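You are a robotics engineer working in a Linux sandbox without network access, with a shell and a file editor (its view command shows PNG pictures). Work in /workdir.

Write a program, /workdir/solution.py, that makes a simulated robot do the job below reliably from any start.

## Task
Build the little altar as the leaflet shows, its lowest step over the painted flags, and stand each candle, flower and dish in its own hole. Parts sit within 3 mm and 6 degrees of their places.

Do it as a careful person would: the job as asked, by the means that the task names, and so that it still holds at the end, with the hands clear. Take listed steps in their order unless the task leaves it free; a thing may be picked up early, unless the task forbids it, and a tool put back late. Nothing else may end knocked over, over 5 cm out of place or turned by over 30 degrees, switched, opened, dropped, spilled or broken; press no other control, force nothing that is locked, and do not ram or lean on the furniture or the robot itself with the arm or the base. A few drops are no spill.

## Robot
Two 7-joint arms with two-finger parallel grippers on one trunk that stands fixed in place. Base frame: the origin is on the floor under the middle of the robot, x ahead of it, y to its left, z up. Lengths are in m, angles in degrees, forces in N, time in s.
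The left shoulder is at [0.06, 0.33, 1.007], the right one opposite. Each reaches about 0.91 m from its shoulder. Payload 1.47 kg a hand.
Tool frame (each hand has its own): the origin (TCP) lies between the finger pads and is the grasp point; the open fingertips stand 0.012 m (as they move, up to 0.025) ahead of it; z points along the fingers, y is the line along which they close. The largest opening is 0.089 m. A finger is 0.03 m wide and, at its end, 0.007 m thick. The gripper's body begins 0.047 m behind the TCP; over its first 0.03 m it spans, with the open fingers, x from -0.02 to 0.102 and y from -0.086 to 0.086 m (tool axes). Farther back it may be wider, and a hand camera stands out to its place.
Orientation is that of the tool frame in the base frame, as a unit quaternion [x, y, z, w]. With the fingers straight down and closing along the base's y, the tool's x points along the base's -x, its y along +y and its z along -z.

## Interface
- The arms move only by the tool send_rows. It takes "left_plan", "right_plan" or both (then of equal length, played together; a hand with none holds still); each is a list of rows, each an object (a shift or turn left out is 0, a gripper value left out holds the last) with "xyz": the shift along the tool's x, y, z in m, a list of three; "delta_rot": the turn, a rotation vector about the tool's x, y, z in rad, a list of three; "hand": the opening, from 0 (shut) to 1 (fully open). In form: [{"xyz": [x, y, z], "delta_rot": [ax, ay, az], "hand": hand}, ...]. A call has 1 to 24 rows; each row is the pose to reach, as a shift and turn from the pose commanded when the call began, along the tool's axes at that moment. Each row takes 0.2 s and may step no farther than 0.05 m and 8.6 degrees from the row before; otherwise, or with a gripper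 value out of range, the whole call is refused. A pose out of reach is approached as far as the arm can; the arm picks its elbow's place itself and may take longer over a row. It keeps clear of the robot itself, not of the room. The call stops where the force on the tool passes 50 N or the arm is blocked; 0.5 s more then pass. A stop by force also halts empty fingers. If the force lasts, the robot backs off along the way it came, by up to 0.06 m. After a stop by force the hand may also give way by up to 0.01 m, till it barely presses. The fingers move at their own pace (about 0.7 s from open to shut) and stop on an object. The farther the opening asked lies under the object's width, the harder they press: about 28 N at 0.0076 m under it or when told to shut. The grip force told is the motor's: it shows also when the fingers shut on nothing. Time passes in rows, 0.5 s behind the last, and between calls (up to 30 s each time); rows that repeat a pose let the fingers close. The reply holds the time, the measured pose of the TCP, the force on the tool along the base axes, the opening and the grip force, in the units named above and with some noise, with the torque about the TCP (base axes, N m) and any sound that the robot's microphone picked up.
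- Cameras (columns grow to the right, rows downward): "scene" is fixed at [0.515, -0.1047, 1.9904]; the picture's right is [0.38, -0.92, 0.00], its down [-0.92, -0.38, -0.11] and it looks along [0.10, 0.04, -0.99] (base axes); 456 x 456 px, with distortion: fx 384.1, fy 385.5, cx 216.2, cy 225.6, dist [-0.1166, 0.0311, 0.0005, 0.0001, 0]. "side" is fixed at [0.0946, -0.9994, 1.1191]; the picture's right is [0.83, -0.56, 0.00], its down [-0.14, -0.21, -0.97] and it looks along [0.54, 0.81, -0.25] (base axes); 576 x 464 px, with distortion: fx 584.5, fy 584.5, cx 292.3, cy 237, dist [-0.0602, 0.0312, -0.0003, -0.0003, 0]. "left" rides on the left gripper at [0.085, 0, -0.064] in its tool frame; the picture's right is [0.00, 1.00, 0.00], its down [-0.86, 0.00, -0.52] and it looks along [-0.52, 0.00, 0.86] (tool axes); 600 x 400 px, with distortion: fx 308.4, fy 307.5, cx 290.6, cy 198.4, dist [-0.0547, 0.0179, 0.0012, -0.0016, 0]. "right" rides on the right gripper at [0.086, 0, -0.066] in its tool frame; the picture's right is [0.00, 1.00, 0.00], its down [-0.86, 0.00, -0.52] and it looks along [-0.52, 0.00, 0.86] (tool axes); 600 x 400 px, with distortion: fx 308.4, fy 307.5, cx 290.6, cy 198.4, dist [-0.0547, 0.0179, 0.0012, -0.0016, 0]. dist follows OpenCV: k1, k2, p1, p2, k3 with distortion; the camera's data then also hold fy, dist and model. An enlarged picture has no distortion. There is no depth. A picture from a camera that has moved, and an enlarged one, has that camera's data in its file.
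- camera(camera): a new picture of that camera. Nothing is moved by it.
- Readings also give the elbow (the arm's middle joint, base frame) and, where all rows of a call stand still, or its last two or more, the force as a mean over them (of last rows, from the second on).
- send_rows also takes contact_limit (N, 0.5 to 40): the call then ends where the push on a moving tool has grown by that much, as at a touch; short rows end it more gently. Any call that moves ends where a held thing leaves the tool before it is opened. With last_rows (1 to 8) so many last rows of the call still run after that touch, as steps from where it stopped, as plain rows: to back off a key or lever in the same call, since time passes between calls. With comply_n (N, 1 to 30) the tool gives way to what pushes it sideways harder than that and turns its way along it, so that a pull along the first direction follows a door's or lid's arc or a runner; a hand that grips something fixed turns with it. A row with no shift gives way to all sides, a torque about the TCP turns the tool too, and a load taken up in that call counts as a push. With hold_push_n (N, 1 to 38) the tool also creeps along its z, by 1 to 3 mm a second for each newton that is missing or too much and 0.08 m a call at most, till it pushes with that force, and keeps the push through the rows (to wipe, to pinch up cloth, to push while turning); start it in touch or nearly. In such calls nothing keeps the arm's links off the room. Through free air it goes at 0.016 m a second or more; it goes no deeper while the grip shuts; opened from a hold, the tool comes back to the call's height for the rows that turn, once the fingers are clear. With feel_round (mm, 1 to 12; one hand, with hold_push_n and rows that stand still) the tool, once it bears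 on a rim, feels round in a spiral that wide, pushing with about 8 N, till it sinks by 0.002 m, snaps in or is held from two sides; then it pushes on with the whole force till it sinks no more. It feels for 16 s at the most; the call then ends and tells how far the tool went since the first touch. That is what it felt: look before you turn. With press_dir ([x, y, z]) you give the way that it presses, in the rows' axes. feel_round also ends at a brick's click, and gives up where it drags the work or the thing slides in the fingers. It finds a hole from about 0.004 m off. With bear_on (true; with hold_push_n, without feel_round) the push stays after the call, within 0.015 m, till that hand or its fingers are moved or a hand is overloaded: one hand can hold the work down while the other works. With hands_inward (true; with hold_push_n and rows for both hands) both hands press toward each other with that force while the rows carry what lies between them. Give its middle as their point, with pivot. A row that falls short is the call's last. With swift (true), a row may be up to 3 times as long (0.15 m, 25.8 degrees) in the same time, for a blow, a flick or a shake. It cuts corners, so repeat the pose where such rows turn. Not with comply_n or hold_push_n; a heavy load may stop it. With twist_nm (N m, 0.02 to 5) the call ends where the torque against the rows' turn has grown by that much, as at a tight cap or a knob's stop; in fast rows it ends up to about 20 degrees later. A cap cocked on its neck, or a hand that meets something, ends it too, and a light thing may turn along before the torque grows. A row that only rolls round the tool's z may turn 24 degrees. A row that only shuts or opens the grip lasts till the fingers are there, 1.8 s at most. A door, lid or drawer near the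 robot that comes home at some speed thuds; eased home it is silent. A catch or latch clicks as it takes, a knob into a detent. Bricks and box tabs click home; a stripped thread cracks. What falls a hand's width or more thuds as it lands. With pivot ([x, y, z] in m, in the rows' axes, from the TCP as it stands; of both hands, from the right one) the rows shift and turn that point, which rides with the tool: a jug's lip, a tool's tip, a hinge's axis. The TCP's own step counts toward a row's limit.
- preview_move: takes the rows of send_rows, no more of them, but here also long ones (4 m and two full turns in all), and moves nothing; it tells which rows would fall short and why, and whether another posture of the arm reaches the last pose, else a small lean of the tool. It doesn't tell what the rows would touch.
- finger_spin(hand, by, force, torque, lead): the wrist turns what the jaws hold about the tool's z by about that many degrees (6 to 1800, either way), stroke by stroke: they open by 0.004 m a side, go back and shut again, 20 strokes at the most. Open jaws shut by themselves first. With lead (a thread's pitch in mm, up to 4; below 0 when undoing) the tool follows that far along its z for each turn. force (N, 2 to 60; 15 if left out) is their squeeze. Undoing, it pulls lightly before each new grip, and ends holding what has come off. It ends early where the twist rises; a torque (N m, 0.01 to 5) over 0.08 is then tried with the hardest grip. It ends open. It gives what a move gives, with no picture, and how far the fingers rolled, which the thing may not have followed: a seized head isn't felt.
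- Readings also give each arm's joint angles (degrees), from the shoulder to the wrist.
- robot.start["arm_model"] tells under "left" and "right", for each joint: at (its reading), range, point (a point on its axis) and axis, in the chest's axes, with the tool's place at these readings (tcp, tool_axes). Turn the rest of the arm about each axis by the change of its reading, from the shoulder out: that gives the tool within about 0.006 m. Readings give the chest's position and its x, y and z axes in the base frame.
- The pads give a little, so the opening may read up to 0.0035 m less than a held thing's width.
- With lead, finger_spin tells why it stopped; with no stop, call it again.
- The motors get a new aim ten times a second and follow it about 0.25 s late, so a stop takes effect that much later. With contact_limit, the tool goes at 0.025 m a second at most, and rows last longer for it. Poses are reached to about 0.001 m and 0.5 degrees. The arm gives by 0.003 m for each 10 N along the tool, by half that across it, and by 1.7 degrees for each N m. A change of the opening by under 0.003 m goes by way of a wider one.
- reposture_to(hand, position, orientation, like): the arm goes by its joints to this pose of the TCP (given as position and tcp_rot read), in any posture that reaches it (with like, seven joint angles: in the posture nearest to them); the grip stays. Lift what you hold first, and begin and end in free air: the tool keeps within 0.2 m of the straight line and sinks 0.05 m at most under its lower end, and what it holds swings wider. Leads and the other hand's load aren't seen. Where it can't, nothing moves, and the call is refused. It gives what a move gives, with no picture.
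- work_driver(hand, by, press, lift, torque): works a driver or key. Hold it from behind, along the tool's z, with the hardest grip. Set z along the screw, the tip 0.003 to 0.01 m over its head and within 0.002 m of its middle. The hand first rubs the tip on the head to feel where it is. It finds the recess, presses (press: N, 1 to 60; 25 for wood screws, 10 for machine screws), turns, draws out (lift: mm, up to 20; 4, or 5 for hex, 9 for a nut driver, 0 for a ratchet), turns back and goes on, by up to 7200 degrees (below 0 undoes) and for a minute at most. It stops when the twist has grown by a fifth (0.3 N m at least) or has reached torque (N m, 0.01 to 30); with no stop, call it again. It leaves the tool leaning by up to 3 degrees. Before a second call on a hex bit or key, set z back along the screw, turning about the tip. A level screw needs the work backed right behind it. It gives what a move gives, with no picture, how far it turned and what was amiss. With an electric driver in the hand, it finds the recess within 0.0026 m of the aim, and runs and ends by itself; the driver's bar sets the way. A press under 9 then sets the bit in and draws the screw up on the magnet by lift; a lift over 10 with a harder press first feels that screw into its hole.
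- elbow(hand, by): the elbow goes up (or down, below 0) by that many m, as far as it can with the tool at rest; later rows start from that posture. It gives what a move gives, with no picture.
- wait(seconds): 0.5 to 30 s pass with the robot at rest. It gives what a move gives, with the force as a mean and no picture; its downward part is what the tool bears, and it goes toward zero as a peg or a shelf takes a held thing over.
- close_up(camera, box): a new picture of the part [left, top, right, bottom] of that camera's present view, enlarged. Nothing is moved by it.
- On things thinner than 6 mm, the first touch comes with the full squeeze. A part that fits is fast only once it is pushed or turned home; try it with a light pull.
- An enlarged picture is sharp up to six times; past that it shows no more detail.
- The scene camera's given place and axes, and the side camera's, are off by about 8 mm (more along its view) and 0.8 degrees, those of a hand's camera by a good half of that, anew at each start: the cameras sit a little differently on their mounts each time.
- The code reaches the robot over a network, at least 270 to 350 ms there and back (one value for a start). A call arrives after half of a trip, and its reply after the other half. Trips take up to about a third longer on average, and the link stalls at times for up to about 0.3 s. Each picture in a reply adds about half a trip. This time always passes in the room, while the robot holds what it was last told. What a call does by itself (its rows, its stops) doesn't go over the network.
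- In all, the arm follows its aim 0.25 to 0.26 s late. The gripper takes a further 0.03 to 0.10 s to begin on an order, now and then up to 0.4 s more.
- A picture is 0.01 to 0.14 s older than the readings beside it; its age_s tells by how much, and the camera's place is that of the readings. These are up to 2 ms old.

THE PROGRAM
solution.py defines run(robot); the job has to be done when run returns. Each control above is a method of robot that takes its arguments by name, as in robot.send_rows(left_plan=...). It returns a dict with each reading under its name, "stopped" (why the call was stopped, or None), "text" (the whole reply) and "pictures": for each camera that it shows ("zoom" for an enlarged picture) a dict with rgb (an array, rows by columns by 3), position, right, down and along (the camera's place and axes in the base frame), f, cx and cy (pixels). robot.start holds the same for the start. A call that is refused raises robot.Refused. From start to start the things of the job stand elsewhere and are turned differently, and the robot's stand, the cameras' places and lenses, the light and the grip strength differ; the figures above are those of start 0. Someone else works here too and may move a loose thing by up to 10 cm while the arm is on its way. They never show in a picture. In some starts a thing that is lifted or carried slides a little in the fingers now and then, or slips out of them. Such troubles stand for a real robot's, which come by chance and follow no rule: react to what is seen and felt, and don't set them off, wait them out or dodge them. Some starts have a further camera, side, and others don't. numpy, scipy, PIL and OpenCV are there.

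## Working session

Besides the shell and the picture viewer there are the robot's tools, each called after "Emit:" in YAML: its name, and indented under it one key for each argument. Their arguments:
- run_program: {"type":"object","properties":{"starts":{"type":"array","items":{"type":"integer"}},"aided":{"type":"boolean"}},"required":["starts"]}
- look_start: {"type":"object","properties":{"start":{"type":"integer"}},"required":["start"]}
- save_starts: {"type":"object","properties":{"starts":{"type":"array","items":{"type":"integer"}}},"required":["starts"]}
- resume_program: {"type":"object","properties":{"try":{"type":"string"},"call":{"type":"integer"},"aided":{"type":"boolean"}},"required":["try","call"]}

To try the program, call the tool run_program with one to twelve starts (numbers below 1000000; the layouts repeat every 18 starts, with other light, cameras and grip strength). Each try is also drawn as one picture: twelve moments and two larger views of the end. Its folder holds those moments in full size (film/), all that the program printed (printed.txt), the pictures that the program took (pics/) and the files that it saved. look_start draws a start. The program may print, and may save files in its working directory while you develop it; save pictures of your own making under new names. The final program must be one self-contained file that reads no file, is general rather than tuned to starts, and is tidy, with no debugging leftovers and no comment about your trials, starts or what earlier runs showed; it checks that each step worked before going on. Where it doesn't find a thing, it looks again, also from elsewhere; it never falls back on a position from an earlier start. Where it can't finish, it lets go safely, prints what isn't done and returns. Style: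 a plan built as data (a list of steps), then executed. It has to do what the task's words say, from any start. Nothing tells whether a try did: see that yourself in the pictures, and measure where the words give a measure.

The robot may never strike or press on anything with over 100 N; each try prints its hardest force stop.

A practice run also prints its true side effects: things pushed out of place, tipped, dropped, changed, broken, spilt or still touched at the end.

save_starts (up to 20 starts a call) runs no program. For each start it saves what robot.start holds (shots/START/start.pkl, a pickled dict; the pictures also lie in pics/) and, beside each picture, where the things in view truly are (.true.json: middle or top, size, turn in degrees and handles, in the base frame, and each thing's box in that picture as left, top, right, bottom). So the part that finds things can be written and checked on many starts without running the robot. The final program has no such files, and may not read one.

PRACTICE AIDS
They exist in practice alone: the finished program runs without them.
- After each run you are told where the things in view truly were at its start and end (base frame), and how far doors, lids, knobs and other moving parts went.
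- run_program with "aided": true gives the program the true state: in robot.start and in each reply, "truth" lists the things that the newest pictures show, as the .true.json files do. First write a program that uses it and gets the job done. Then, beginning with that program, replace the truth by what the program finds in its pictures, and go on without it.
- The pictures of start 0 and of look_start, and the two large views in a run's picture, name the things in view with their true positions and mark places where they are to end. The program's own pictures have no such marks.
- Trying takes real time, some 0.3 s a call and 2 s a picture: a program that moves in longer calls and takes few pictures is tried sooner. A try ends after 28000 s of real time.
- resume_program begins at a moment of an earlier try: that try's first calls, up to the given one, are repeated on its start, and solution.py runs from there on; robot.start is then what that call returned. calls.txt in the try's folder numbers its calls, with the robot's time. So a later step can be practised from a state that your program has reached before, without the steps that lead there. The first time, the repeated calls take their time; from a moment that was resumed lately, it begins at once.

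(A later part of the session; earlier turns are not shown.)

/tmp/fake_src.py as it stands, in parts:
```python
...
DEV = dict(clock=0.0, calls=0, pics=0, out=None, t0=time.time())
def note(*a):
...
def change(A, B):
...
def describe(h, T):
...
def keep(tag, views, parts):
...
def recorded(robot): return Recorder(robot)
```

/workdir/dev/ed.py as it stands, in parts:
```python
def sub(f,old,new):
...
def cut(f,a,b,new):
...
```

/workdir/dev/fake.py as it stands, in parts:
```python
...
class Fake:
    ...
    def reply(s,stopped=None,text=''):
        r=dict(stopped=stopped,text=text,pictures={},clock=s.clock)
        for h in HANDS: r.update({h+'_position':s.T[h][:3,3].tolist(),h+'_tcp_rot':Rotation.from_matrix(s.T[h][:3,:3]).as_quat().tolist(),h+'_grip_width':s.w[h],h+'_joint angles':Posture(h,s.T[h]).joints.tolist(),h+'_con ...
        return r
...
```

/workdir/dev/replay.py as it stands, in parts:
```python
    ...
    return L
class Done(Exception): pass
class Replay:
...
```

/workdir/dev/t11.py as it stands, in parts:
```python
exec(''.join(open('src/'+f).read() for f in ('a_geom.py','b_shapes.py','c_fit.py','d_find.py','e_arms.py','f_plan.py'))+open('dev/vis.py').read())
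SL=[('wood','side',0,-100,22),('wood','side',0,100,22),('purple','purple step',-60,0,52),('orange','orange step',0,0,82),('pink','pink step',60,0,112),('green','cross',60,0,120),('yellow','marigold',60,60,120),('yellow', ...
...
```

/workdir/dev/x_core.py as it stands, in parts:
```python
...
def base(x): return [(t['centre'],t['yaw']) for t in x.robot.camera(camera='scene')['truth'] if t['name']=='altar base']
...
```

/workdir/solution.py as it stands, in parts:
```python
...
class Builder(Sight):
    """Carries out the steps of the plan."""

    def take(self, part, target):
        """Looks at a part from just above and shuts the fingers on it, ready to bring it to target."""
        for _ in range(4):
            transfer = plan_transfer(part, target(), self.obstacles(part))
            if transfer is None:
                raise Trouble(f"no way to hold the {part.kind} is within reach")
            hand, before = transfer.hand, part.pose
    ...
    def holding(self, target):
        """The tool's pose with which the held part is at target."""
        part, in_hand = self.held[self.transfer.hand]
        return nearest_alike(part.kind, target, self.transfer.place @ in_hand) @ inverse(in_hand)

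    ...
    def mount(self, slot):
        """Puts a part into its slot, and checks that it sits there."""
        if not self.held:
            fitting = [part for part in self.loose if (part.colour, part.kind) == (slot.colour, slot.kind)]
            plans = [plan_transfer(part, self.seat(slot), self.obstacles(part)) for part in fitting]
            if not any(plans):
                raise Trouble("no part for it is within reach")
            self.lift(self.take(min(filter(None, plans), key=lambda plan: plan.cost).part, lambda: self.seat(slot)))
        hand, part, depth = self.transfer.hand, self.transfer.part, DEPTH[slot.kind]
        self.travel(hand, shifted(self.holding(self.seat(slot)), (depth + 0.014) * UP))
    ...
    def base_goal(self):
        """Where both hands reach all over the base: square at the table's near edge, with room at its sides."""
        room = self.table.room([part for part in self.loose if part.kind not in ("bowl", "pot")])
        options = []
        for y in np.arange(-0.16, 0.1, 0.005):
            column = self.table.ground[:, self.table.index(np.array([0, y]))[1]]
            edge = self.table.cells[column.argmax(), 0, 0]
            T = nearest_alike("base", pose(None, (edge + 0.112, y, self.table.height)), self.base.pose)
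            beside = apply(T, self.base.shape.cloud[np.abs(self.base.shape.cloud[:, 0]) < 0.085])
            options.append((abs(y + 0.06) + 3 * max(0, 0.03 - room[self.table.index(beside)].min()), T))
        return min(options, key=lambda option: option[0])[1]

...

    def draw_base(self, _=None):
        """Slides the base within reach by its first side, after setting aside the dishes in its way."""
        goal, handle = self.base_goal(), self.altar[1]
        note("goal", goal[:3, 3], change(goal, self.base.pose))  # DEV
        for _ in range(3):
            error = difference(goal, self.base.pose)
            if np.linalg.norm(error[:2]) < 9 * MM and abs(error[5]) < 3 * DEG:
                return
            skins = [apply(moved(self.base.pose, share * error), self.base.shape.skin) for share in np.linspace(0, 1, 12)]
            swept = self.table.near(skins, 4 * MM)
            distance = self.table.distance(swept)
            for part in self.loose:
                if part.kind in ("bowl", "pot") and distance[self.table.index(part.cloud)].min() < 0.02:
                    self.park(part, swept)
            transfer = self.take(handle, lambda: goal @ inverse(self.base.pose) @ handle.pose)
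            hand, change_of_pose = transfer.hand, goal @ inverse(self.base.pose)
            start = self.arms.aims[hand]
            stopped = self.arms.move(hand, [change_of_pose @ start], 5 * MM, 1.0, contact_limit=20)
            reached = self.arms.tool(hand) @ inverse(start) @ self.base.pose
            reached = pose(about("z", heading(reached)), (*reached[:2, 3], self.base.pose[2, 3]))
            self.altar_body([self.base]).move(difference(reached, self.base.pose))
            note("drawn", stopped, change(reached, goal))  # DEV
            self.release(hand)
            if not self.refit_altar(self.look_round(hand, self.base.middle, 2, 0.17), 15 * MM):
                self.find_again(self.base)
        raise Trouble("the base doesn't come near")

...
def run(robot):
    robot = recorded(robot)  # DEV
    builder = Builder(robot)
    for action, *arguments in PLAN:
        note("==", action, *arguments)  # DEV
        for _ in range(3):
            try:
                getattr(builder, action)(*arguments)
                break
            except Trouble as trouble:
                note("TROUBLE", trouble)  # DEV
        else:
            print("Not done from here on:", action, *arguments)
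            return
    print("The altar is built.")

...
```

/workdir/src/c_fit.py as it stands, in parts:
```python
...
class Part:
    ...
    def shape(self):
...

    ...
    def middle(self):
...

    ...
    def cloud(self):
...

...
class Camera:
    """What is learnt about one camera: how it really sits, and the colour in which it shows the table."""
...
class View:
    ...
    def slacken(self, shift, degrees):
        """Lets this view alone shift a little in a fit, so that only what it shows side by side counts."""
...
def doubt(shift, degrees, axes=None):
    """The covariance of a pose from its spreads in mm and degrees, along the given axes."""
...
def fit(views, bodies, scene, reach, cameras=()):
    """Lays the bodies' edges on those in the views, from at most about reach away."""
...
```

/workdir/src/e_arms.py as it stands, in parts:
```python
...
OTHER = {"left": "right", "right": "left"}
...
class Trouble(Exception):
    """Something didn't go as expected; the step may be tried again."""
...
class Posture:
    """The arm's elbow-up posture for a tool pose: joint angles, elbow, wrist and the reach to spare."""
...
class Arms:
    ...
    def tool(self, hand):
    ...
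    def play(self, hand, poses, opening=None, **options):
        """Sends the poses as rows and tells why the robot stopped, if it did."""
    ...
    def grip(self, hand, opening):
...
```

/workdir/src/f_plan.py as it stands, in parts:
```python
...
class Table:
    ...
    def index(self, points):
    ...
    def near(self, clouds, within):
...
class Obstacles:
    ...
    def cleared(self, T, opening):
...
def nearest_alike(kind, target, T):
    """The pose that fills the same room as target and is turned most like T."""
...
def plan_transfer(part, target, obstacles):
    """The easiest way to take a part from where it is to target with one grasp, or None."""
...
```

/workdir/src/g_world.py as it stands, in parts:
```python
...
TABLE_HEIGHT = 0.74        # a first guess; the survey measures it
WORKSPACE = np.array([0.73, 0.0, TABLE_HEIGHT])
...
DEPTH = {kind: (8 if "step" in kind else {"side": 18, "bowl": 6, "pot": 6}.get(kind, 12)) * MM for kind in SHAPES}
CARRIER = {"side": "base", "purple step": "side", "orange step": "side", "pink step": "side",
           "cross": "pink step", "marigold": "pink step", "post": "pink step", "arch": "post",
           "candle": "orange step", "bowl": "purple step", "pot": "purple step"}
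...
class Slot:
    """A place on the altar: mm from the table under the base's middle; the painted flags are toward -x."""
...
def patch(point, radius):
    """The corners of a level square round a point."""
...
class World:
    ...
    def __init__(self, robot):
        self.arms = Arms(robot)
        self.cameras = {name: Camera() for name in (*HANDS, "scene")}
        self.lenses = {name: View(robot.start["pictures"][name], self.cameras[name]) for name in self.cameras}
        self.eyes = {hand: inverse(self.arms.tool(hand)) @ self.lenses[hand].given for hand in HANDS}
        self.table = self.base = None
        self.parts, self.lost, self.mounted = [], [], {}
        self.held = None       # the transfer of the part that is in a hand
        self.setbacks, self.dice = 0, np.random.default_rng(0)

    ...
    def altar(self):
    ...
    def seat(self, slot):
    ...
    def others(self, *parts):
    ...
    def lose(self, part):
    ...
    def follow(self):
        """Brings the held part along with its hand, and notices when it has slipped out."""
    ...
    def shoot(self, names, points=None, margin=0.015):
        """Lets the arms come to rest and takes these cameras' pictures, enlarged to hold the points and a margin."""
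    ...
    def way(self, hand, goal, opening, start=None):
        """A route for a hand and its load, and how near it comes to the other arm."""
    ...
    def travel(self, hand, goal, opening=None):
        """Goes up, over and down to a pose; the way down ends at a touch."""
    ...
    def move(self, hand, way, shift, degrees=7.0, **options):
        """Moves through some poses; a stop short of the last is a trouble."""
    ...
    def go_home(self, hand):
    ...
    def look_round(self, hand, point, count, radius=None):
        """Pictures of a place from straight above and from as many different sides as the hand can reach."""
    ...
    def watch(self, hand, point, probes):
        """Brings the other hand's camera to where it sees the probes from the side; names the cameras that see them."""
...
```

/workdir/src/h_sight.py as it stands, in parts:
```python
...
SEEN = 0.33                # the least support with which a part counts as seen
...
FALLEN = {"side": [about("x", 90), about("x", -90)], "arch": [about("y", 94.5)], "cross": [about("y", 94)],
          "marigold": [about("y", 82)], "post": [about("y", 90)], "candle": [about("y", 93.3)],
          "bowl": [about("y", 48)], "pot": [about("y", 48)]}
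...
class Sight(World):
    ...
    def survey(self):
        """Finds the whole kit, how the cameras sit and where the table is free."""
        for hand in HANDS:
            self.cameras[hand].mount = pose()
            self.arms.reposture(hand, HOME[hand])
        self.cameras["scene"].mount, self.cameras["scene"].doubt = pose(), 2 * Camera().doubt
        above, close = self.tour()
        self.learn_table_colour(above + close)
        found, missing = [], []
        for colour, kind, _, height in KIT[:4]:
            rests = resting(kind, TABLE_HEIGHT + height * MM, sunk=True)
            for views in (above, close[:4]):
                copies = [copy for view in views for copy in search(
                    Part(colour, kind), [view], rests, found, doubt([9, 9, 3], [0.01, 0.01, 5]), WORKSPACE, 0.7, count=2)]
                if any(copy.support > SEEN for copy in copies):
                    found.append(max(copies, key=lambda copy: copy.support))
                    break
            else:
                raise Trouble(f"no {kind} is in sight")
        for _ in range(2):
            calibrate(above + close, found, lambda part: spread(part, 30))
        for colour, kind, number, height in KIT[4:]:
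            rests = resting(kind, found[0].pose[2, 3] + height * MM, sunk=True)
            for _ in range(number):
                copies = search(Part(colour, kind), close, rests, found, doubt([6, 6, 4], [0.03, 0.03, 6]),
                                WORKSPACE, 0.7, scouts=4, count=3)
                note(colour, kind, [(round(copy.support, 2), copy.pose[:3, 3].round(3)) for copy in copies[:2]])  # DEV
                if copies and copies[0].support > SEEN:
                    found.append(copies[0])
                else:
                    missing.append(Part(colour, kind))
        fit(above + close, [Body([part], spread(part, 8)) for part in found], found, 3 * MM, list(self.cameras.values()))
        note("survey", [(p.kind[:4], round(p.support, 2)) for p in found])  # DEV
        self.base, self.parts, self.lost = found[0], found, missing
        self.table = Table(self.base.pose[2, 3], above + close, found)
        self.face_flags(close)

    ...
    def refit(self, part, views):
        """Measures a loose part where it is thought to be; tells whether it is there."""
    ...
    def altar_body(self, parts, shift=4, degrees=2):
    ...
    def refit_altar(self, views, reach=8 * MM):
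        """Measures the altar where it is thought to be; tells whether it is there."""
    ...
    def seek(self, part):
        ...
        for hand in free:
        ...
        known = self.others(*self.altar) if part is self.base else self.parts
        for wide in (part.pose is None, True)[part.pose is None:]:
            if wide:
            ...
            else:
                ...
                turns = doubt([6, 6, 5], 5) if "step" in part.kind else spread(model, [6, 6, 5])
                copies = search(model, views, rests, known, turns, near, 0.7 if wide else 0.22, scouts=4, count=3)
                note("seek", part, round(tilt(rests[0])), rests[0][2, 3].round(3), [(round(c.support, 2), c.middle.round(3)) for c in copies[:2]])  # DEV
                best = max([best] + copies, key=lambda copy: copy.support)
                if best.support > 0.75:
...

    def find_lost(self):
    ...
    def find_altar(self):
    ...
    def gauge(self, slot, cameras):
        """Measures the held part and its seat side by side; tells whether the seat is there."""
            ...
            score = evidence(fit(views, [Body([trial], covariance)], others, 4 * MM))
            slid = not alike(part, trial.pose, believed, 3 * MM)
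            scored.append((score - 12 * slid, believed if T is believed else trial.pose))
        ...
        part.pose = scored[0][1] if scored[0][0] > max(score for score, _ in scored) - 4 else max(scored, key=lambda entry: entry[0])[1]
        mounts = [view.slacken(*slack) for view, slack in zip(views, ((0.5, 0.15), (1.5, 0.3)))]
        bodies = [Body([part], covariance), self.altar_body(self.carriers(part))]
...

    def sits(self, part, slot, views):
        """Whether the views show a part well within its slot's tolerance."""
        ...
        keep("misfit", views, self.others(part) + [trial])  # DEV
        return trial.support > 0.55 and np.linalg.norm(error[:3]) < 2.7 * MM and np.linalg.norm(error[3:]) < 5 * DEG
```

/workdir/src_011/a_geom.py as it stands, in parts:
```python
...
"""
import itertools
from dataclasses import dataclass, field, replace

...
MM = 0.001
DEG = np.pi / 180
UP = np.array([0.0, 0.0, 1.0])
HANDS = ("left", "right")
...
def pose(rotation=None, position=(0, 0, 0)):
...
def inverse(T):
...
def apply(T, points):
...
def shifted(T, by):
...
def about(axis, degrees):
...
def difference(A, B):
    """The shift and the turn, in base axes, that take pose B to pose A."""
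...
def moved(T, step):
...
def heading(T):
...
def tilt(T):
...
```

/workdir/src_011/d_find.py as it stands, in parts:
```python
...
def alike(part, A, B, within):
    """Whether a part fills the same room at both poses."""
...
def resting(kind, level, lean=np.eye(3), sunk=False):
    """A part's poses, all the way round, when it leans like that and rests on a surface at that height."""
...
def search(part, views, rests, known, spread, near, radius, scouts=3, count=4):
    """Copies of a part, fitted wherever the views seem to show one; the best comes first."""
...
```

```bash
cd /workdir; cat > /tmp/e.py <<'E'
exec(open('/workdir/dev/ed.py').read())
sub('a_geom.py','import itertools\n','import copy\nimport itertools\n')
sub('h_sight.py','''            self.cameras[hand].mount = pose()
''','')
sub('h_sight.py','''        self.cameras["scene"].mount, self.cameras["scene"].doubt = pose(), 2 * Camera().doubt
''','')
sub('g_world.py','''        self.cameras = {name: Camera() for name in (*HANDS, "scene")}
''','''        self.cameras = {"left": Camera(), "right": Camera(), "scene": Camera(2 * Camera().doubt)}
''')
cut('h_sight.py','''            rests = resting(kind, TABLE_HEIGHT + height * MM, sunk=True)''','''        for _ in range(2):
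            calibrate''','''            rests, finds = resting(kind, TABLE_HEIGHT + height * MM, sunk=True), []
            for view in above + close[:4]:
                if view in above or not any(find.support > SEEN for find in finds):
                    finds += search(Part(colour, kind), [view], rests, found, doubt([9, 9, 3], [0.01, 0.01, 5]),
                                    WORKSPACE, 0.7, count=2)
            if not any(find.support > SEEN for find in finds):
                raise Trouble(f"no {kind} is in sight")
            found.append(max(finds, key=lambda find: find.support))
            note(kind, round(found[-1].support, 2), found[-1].pose[:3, 3])  # DEV
''')
cut('h_sight.py','''                copies = search(Part(colour, kind), close''','''        fit(above + close''','''                finds = search(Part(colour, kind), close, rests, found, doubt([6, 6, 4], [0.03, 0.03, 6]),
                               WORKSPACE, 0.7, scouts=4, count=3)
                note(colour, kind, [(round(find.support, 2), find.pose[:3, 3].round(3)) for find in finds[:2]])  # DEV
                if finds and finds[0].support > SEEN:
                    found.append(finds[0])
                else:
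                    missing.append(Part(colour, kind, pose(None, WORKSPACE)))
''')
sub('h_sight.py','for wide in (part.pose is None, True)[part.pose is None:]:','for wide in (False, True):')
sub('h_sight.py','copies = search(model,','finds = search(model,')
sub('h_sight.py','for c in copies[:2]])','for c in finds[:2]])')
sub('h_sight.py','best = max([best] + copies, key=lambda copy: copy.support)','best = max([best] + finds, key=lambda find: find.support)')
cut('h_sight.py','''            slid = not alike''','''        mounts = [view.slacken(*slack)''','''            scored.append((score + 12, believed) if T is believed else (score, trial.pose))
            note("  trial", round(trial.support, 2), round(score), change(trial.pose, believed))  # DEV
        part.pose = max(scored, key=lambda entry: entry[0])[1]
''')
sub('h_sight.py','trial.support > 0.55 and','trial.support > 0.62 and')
E
python3 /tmp/e.py; cat > src/i_job.py <<'E'


# ---------------------------------------------------------------- building

FOOTED = ("purple step", "orange step", "pink step", "arch", "bowl", "pot")      # parts that stand on the bare table
DISHES = ("bowl", "pot")


class Builder(Sight):
    """Carries out the steps of the plan."""

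    def take(self, part, target):
        """Looks at a part from just above and shuts the fingers on it, ready to bring it to target()."""
        for _ in range(4):
            transfer = plan_transfer(part, target(), self.obstacles(part))
            if transfer is None:
                raise Trouble(f"no way to hold the {part} is within reach")
            hand, wide = transfer.hand, transfer.grasp.wide
            note("take", part.kind, hand, round(transfer.cost, 1), describe(hand, transfer.pick), describe(hand, transfer.place))  # DEV
            over = shifted(transfer.pick @ pose(None, (0, 0, -0.05)), 0.02 * UP)
            self.travel(hand, self.obstacles().cleared(over, wide), wide)
            views = self.shoot([hand], part.cloud, 0.04)
            if part in self.altar and not self.refit_altar(views):
                self.find_altar()
            elif part not in self.altar and not self.refit(part, views):
                keep("lost", views, self.parts)  # DEV
                self.lose(part)
                raise Trouble(f"the {part} isn't where it was")
            if alike(part, part.pose, transfer.origin, 3 * MM):
                break
        else:
            raise Trouble(f"the {part} doesn't stay where it is")
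        measured = nearest_alike(part.kind, part.pose, transfer.origin)
        transfer.in_hand = inverse(transfer.pick) @ transfer.origin
        transfer.origin, transfer.pick = measured, measured @ inverse(transfer.in_hand)
        self.travel(hand, transfer.pick, wide)
        width = self.arms.grip(hand, 0)
        note("grip", width, self.arms.state[hand + "_contact_force"], change(self.arms.tool(hand), transfer.pick))  # DEV
        if abs(width - transfer.grasp.width) > 3.5 * MM:
            self.arms.grip(hand, wide)
            raise Trouble(f"the fingers shut to {width / MM:.0f} mm on the {part}")
        return transfer

    def lift(self, transfer):
        hand, part = transfer.hand, transfer.part
        self.held, part.sunk, part.shaded = transfer, False, True
        self.move(hand, [shifted(self.arms.aims[hand], (DEPTH[part.kind] + 0.012) * UP)], 4 * MM, contact_limit=20)

    def holding(self, target):
        """The tool's pose with which the held part is at target."""
        held = self.held
        return nearest_alike(held.part.kind, target, held.place @ held.in_hand) @ inverse(held.in_hand)

    def gap(self, seated):
        """How far the hand stands over the pose at which its part would be seated."""
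        self.follow()
        note("gap", change(self.arms.tool(self.held.hand), seated), self.arms.state[self.held.hand + "_contact_force"], self.arms.state["stopped"])  # DEV
        return self.arms.tool(self.held.hand)[2, 3] - seated[2, 3]

    def lower(self, seated, limit):
        """Goes straight down, to a touch of that force."""
        self.arms.move(self.held.hand, [shifted(seated, -0.012 * UP)], 2 * MM, contact_limit=limit)
        return self.gap(seated)

    def insert(self, seated, feel):
        """Lowers the held part into its hole, feeling round on the rim if asked to; tells whether it is in."""
        hand, depth = self.held.hand, DEPTH[self.held.part.kind]
        gap = self.lower(seated, 5)
        if feel and abs(gap - depth) < 2.5 * MM:
            aim = self.arms.aims[hand]
            self.arms.play(hand, [aim] * 4, hold_push_n=8, feel_round=3, press_dir=(-aim[2, :3]).tolist())
            note("feel")  # DEV
            gap = self.gap(seated)
        if 1.5 * MM < gap < depth - 2 * MM:
            gap = self.lower(seated, 10)
        return -4 * MM < gap < 0.45 * depth

    def release(self, hand, rest=None):
        """Opens the fingers a little and draws them up till they are clear; a held part stays at rest."""
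        if self.held:
            part, self.held = self.held.part, None
            part.pose, part.sunk, part.shaded = nearest_alike(part.kind, rest, part.pose), tilt(rest) < 30, False
        opening = self.arms.grip(hand, self.arms.opening(hand) + 9 * MM)
        self.move(hand, [self.obstacles().cleared(shifted(self.arms.aims[hand], 0.02 * UP), opening)], 8 * MM)

    def set_down(self, target):
        hand, seated = self.held.hand, self.holding(target)
        self.travel(hand, shifted(seated, (DEPTH[self.held.part.kind] + 0.008) * UP))
        self.insert(seated, feel=tilt(target) < 30 and self.held.part.kind not in FOOTED)
        self.release(hand, target)

    def put_back(self):
        self.held.place = self.held.pick
        self.set_down(self.held.origin)

    def park(self, part, swept=None, seat=None):
        """Sets a part down on a free spot: outside the swept cells, or such that it can go on to its seat."""
        table, obstacles = self.table, self.obstacles(part)
        free = (table.room(self.others(part)) > 0.038) & (table.distance(~table.ground) > 0.028)
        if swept is not None:
            free &= table.distance(swept) > 0.038
        leans = [np.eye(3)] if part.kind in FOOTED and not (part.fallen and part.kind == "arch") else FALLEN[part.kind]
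        rests = [rests[::1 + len(rests) // 10] for rests in (resting(part.kind, table.height, lean) for lean in leans)]
        spots = table.cells[::3, ::3][(free & (table.cells[..., 0] < 0.72))[::3, ::3]]
        spots = spots[np.argsort(np.linalg.norm(spots - part.middle[:2], axis=1) + spots[:, 0])]
        options, tried = [], []
        for spot in spots:
            if len(options) >= 4 or len(tried) >= 12:
                break
            targets = [shifted(T, np.r_[spot - apply(T, part.shape.middle)[:2], 0]) for T in itertools.chain(*rests)]
            targets = [T for T in targets if free[table.index(apply(T, part.shape.cloud))].all()]
            if targets and all(np.linalg.norm(spot - other) > 0.06 for other in tried):
                tried.append(spot)
                for T in targets:
                    plans = [plan_transfer(part, T, obstacles)]
                    if plans[0] and seat is not None:
                        plans.append(plan_transfer(replace(part, pose=T), seat, obstacles))
                    if all(plans):
                        options.append((sum(plan.cost for plan in plans) + 8 * np.linalg.norm(spot - part.middle[:2]), T))
        if not options:
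            raise Trouble(f"the {part} can't be brought to a better place")
        target = min(options, key=lambda option: option[0])[1]
        note("park", part.kind, target[:3, 3], heading(target))  # DEV
        self.lift(self.take(part, lambda: target))
        self.set_down(target)

    def fetch(self, slot):
        """Lifts the handiest part for a slot; one that has fallen comes first, and is laid ready if need be."""
        fitting = [part for part in self.loose if (part.colour, part.kind) == (slot.colour, slot.kind)]
        plans = [plan for plan in (plan_transfer(part, self.seat(slot), self.obstacles(part)) for part in fitting) if plan]
        if plans:
            part = min(plans, key=lambda plan: plan.cost - 20 * plan.part.fallen).part
        else:
            part = max(fitting, key=lambda part: part.fallen)
            if not part.fallen and part.kind not in FOOTED:
                self.lose(part)
                raise Trouble(f"the {part} is out of reach")
            self.park(part, seat=self.seat(slot))
        self.lift(self.take(part, lambda: self.seat(slot)))

    def hover(self, slot):
        """The tool's pose with the held part over its seat; the lower steps keep clear of the riser behind them."""
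        aside = 8 * MM * (slot.kind in ("purple step", "orange step"))
        return self.holding(self.seat(slot) @ pose(None, (-aside, 0, DEPTH[slot.kind] + 0.014)))

    def mount(self, slot):
        """Puts a part into its slot, and checks that it sits there."""
        if self.held and Posture(self.held.hand, self.hover(slot)).spare < 0:
            self.put_back()
        if not self.held:
            self.fetch(slot)
        hand, part, depth = self.held.hand, self.held.part, DEPTH[slot.kind]
        self.travel(hand, self.hover(slot))
        probes = np.vstack([part.cloud, apply(self.seat(slot), part.shape.cloud)])
        cameras = self.watch(hand, self.seat(slot)[:3, 3] + 0.02 * UP, probes[probes[:, 2] > self.seat(slot)[2, 3] - MM][::9])
        note("watch", cameras, describe(OTHER[hand], self.arms.tool(OTHER[hand])))  # DEV
        for attempt in range(3):
            if not self.gauge(slot, cameras):
                self.travel(hand, shifted(self.held.pick, 0.08 * UP))
                self.find_altar()
                raise Trouble("the altar wasn't where it had been")
            seated = self.holding(self.seat(slot))
            self.move(hand, [self.hover(slot), shifted(seated, (depth + 0.012) * UP)], 6 * MM, 2.0)
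            if self.insert(seated, feel=attempt > 0):
                break
            self.move(hand, [shifted(seated, (depth + 0.012) * UP), self.hover(slot)], 5 * MM)
        else:
            raise Trouble(f"the {part} won't go in")
        self.release(hand, self.seat(slot))
        points = np.vstack([part.cloud, patch(part.pose[:3, 3], 0.035)])
        self.mounted[slot] = part
        self.check(slot, self.shoot(cameras, points))

    def check(self, slot, views):
        """Makes sure that a slot's part sits in it, with a second look where these views leave a doubt."""
        part = self.mounted[slot]
        part.pose = nearest_alike(part.kind, self.seat(slot), part.pose)
        if not self.sits(part, slot, views):
            hand = "left" if slot.place[1] > 0 else "right"
            self.go_home(OTHER[hand])
            if not self.sits(part, slot, self.look_round(hand, part.middle, 3, max(0.06, part.shape.radius))):
                del self.mounted[slot]
                self.lose(part)
                raise Trouble(f"the {part} doesn't sit in its place")

    def base_goal(self):
        """Where both hands reach all over the base: square at the table's near edge, with room at its sides."""
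        room = self.table.room([part for part in self.loose if part.kind not in DISHES])
        options = []
        for y in np.arange(-0.16, 0.1, 0.005):
            column = self.table.ground[:, self.table.index(np.array([0, y]))[1]]
            edge = self.table.cells[column.argmax(), 0, 0]
            T = nearest_alike("base", pose(None, (edge + 0.112, y, self.table.height)), self.base.pose)
            beside = apply(T, self.base.shape.cloud[np.abs(self.base.shape.cloud[:, 0]) < 0.085])
            options.append((abs(y + 0.06) + 3 * max(0, 0.03 - room[self.table.index(beside)].min()), T))
        return min(options, key=lambda option: option[0])[1]

    def draw_base(self):
        """Slides the base within reach by its first side, after setting aside what lies in its way."""
        if self.held:
            self.put_back()
        goal, handle = self.base_goal(), self.altar[1]
        note("goal", goal[:3, 3], change(goal, self.base.pose))  # DEV
        for _ in range(3):
            error = difference(goal, self.base.pose)
            if np.linalg.norm(error[:2]) < 9 * MM and abs(error[5]) < 3 * DEG:
                return
            skins = [apply(moved(self.base.pose, share * error), self.base.shape.skin) for share in np.linspace(0, 1, 12)]
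            swept = self.table.near(skins, 4 * MM)
            distance = self.table.distance(swept)
            for part in self.loose:
                if (part.kind in DISHES or part.fallen) and distance[self.table.index(part.cloud)].min() < 0.02:
                    self.park(part, swept)
            hand = self.take(handle, lambda: goal @ inverse(self.base.pose) @ handle.pose).hand
            start = self.arms.aims[hand]
            self.arms.move(hand, [goal @ inverse(self.base.pose) @ start], 5 * MM, 1.0, contact_limit=20)
            reached = self.arms.tool(hand) @ inverse(start) @ self.base.pose
            reached = pose(about("z", heading(reached)), (*reached[:2, 3], self.base.pose[2, 3]))
            self.altar_body([self.base]).move(difference(reached, self.base.pose))
            note("drawn", self.arms.state["stopped"], change(reached, goal))  # DEV
            self.release(hand)
            if not self.refit_altar(self.look_round(hand, self.base.middle, 2, 0.17), 15 * MM):
                self.find_altar()
        raise Trouble("the base doesn't come near")

    def inspect(self):
        """Looks the altar over; an offering that has left its hole since is put in again."""
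        for slot in SLOTS:
            if slot not in self.mounted:
                self.mount(slot)
        views = []
        for hand in HANDS:
            self.go_home(OTHER[hand])
            views += self.look_round(hand, self.base.middle + 0.1 * UP, 2, 0.15)
        if not self.refit_altar(views):
            self.find_altar()
        for slot in SLOTS:
            if slot.kind not in CARRIER.values():
                self.check(slot, views)

    def withdraw(self):
        """Puts back what is still held and takes both hands clear."""
        if self.held:
            self.put_back()
        for hand in HANDS:
            self.go_home(hand)

    def attempt(self, action, *arguments):
        """Does one step, again after each trouble; tells the last trouble if it never works."""
        for self.setbacks in range(6):
            try:
                if action != "withdraw":
                    self.find_lost()
                getattr(self, action)(*arguments)
                return None
            except (Trouble, ValueError) as error:
                trouble = error
                note("TROUBLE", trouble, "" if isinstance(error, Trouble) else traceback.format_exc())  # DEV
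        return trouble


# ---------------------------------------------------------------- the job

PLAN = [
    ("survey",),
    ("mount", Slot("wood", "side", (0, -100, 22))),
    ("draw_base",),
    ("mount", Slot("wood", "side", (0, 100, 22))),
    ("mount", Slot("purple", "purple step", (-60, 0, 52))),
    ("mount", Slot("orange", "orange step", (0, 0, 82))),
    ("mount", Slot("pink", "pink step", (60, 0, 112))),
    ("mount", Slot("green", "cross", (60, 0, 120))),
    ("mount", Slot("yellow", "marigold", (60, -60, 120))),
    ("mount", Slot("yellow", "marigold", (60, 60, 120))),
    ("mount", Slot("wood", "post", (60, -118, 120))),
    ("mount", Slot("wood", "post", (60, 118, 120))),
    ("mount", Slot("green", "arch", (60, 0, 190))),
    ("mount", Slot("white", "candle", (0, -72, 90))),
    ("mount", Slot("blue", "candle", (0, -24, 90))),
    ("mount", Slot("blue", "candle", (0, 24, 90))),
    ("mount", Slot("white", "candle", (0, 72, 90))),
    ("mount", Slot("red", "pot", (-60, 0, 60))),
    ("mount", Slot("cream", "bowl", (-60, -68, 60))),
    ("mount", Slot("cream", "bowl", (-60, 68, 60))),
    ("inspect",),
    ("withdraw",),
]
SLOTS = [step[1] for step in PLAN if step[0] == "mount"]


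def run(robot):
    robot = recorded(robot)  # DEV
    builder = Builder(robot)
    for number, step in enumerate(PLAN):
        note("==", *step)  # DEV
        trouble = builder.attempt(*step)
        if trouble:
            builder.attempt("withdraw")
            print(f"Stopped, because {trouble}. Not done:")
            for undone in PLAN[number:-1]:
                print("  ", *undone)
            return
    print("The altar is built.")
E
sed -i 's/^class Done(Exception)/class Done(BaseException)/' dev/replay.py; ./build.sh dev; export OMP_NUM_THREADS=1; (timeout 560 python3 dev/fake.py 5 > /tmp/f5.txt 2>&1 & timeout 560 python3 dev/fake.py 2 "8=drop:12:0.6:0.3:170:90,12=drop:12:0.57:-0.46:20:90,15=slide:14:4:5:8" > /tmp/f2.txt 2>&1; wait); grep -v "trial" /tmp/f5.txt | cut -c1-170 | tail -42; grep -E "TROUBLE|fake|seek|park|Error" /tmp/f2.txt | cut -c1-170 | tail -50
```

```text
1873 solution.py
[403 p95 742s c202] grip 0.043623541282500164 [0, 0, 0] (-0.0 -0.0 -0.0|-0.0 0.0 -0.0)
[407 p95 753s c204] watch ('right', 'left') <0.579 0.100 0.945 yaw90 lean-32 sp167 q[38 56 82]>
[410 p97 754s c205] gauge 0.84 (0.1 0.1 -0.1|0.0 -0.0 0.2) 0.97 (0.3 -0.1 -0.2|0.0 0.0 0.0)
[412 p97 759s c206] gap (-0.0 0.0 0.0|-0.0 0.0 0.0) [0, 0, 0] touch
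   fake: seated pot (-0.0 -0.1 0.0|-0.0 0.0 -0.0)
[417 p99 763s c207] misfit 0.86 (0.1 -0.0 0.3|-0.0 -0.1 0.0) red pot
[417 p99 763s c207] == mount cream bowl at (-60, -68, 60)
[417 p99 763s c217] take bowl right 6.5 <0.580 -0.524 0.775 yaw-60 lean10 sp200 q[-13  29  52]> <0.580 -0.128 0.829 yaw0 lean10 sp202 q[-7 33 28]>
[420 p100 767s c218] refit bowl 0.93 (0.0 0.1 0.2|-0.0 0.0 -1.6)
   fake: gripped bowl off 0.1
[423 p100 773s c218] grip 0.04364165483230481 [0, 0, 0] (-0.0 -0.0 -0.0|-0.0 0.0 -0.0)
[427 p100 783s c219] watch ('right', 'left') <0.538 0.026 0.945 yaw105 lean-32 sp213 q[ 40  38 102]>
[430 p102 784s c220] gauge 0.91 (0.1 0.1 -0.2|-0.1 -0.0 -0.4) 0.94 (0.0 -0.1 0.1|0.0 -0.0 -0.1)
[432 p102 788s c220] gap (-0.0 0.0 -0.0|-0.0 0.0 0.0) [0, 0, 0] touch
   fake: seated bowl (0.0 0.0 0.0|0.1 0.0 -0.0)
[437 p104 793s c221] misfit 0.95 (-0.1 -0.1 -0.1|-0.1 -0.0 -0.0) cream bowl
[437 p104 793s c221] == mount cream bowl at (-60, 68, 60)
[437 p104 793s c227] take bowl left 6.5 <0.580 0.472 0.775 yaw60 lean10 sp213 q[-15  29  59]> <0.580 0.008 0.829 yaw-0 lean10 sp145 q[-8 40 39]>
[440 p105 797s c227] refit bowl 0.93 (-0.1 0.1 0.0|-0.0 -0.0 0.5)
   fake: gripped bowl off -0.0
[443 p105 802s c227] grip 0.04379641283940547 [0, 0, 0] (-0.0 -0.0 -0.0|0.0 -0.0 -0.0)
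[448 p105 819s c228] watch ('left', 'right') <0.538 -0.147 0.945 yaw-105 lean-32 sp241 q[42 45 89]>
[451 p107 819s c229] gauge 0.93 (0.2 -0.0 -0.0|0.0 -0.1 0.1) 0.96 (0.2 -0.4 -0.0|0.0 0.0 0.1)
[453 p107 824s c230] gap (0.0 0.0 -0.1|-0.0 -0.0 0.0) [0, 0, 0] touch
   fake: seated bowl (0.1 -0.1 0.0|-0.0 0.1 -0.0)
[458 p109 828s c230] misfit 0.95 (-0.0 0.2 -0.2|0.1 -0.1 0.0) cream bowl
[458 p109 828s c231] == inspect
[475 p113 863s c234] altar 0.87 (-0.3 0.2 0.0|-0.0 0.0 -0.0)
[475 p113 863s c234] misfit 0.89 (0.0 0.0 0.1|0.0 0.1 -0.0) green cross
[475 p113 863s c234] misfit 0.98 (0.5 -0.2 -0.5|-0.2 -0.2 0.0) yellow marigold
[475 p113 863s c235] misfit 0.98 (0.1 -0.1 -0.2|0.2 0.1 0.0) yellow marigold
[475 p113 863s c235] misfit 0.95 (-0.2 -0.1 -0.2|-0.0 0.3 -0.0) green arch
[475 p113 863s c236] misfit 0.74 (0.1 0.0 -0.4|0.2 0.1 0.0) white candle
[475 p113 863s c236] misfit 0.87 (0.1 0.1 -0.4|0.2 0.1 0.0) blue candle
[475 p113 863s c237] misfit 0.86 (-0.1 -0.2 -0.2|-0.2 0.3 -0.0) blue candle
[475 p113 863s c238] misfit 0.75 (-0.0 -0.2 -0.2|-0.1 0.2 -0.0) white candle
[475 p113 863s c238] misfit 0.77 (-0.1 -0.2 0.7|-0.4 -0.3 -0.0) red pot
[475 p113 863s c239] misfit 0.98 (0.1 0.1 0.5|-0.2 -1.1 0.0) cream bowl
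[475 p113 863s c239] misfit 0.98 (0.1 -0.1 0.3|0.3 -1.4 0.0) cream bowl
[475 p113 863s c239] == withdraw
The altar is built.
18 mounted
[55 p17 88s c70] seek wood side 0 0.76 [((0.17), array([ 0.71, -0.23,  0.8 ])), ((0.12), array([ 0.7 , -0.26,  0.8 ]))]
[55 p17 88s c73] seek wood side 90 0.744 []
[55 p17 88s c77] seek wood side 90 0.744 []
[55 p17 88s c82] seek wood side 0 0.74 [((0.09), array([ 0.68, -0.05,  0.77])), ((0.07), array([0.54, 0.03, 0.78]))]
[55 p17 88s c88] seek wood side 90 0.763 []
[55 p17 88s c94] seek wood side 90 0.763 []
[55 p17 88s c100] seek wood side 0 0.759 [((0.11), array([ 0.7 , -0.26,  0.79])), ((0.08), array([ 0.64, -0.24,  0.8 ]))]
[95 p30 151s c129] seek wood side 0 0.76 [((0.22), array([ 0.72, -0.26,  0.8 ])), ((0.07), array([0.77, 0.21, 0.8 ]))]
[95 p30 151s c152] seek wood side 90 0.744 [((0.35), array([ 0.62, -0.31,  0.75]))]
[95 p30 151s c172] seek wood side 90 0.744 [((0.35), array([ 0.66, -0.31,  0.75]))]
[95 p30 151s c192] seek wood side 0 0.74 [((0.09), array([0.8 , 0.26, 0.78])), ((0.08), array([ 0.81, -0.36,  0.79]))]
[95 p30 151s c212] seek wood side 90 0.763 [((0.3), array([ 0.63, -0.34,  0.76])), ((0.2), array([ 0.66, -0.34,  0.76]))]
[95 p30 151s c228] seek wood side 90 0.763 [((0.29), array([ 0.66, -0.31,  0.76]))]
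[95 p30 151s c242] seek wood side 0 0.759 [((0.06), array([0.81, 0.22, 0.8 ])), ((0.06), array([ 0.78, -0.24,  0.8 ]))]
   fake: gripped side off 0.1
   fake: seated side (0.1 0.2 0.0|-0.0 0.0 -0.1)
[114 p35 182s c245] park bowl [0.58 0.44 0.75] 0.0
   fake: gripped bowl off 0.0
   fake: released bowl [0.58 0.44 0.75] tilt 0
[125 p36 206s c248] park bowl [ 0.58 -0.54  0.75] 0.0
   fake: gripped bowl off 0.1
   fake: released bowl [ 0.58 -0.54  0.75] tilt 0
[136 p37 227s c250] park pot [0.66 0.45 0.75] 0.0
   fake: gripped pot off -0.0
   fake: released pot [0.66 0.45 0.75] tilt 0
   fake: gripped side off -0.0
[164 p41 285s c253] TROUBLE the wood side can't be brought to a better place 
[164 p41 285s c253] TROUBLE the wood side can't be brought to a better place 
[164 p41 285s c254] TROUBLE the wood side can't be brought to a better place 
[164 p41 285s c254] TROUBLE the wood side can't be brought to a better place 
[164 p41 285s c254] TROUBLE the wood side can't be brought to a better place 
[164 p41 285s c254] TROUBLE the wood side can't be brought to a better place 
```

```bash
cd /workdir; ls; wc -l src/*; cat build.sh; ls runs | tail -30
```

```text
__pycache__
build.sh
dev
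montage.py
pics
runs
shots
solution.py
src
src_011
start0
v
   74 src/a_geom.py
  180 src/b_shapes.py
  263 src/c_fit.py
  206 src/d_find.py
  164 src/e_arms.py
  223 src/f_plan.py
  201 src/g_world.py
  219 src/h_sight.py
  303 src/i_job.py
 1833 total
#!/bin/bash
# ./build.sh dev|final
cd /workdir
if [ "$1" = final ]; then cat src/[a-z]_*.py | grep -v '# DEV$' > solution.py
else cat src/[a-z]_*.py dev/hooks.py > solution.py; fi
python3 -m py_compile solution.py && wc -l solution.py
003_start0
004_start0
005_start0
006_start0
007_start0
008_start0
009_start0
009_start12
009_start17
009_start2
009_start21
009_start33
009_start5
009_start52
009_start67
009_start9
010_start0
010_start21
010_start5
010_start52
011_start1
011_start10
011_start13
011_start2
011_start3
011_start4
011_start6
011_start7
011_start8
011_start9
```

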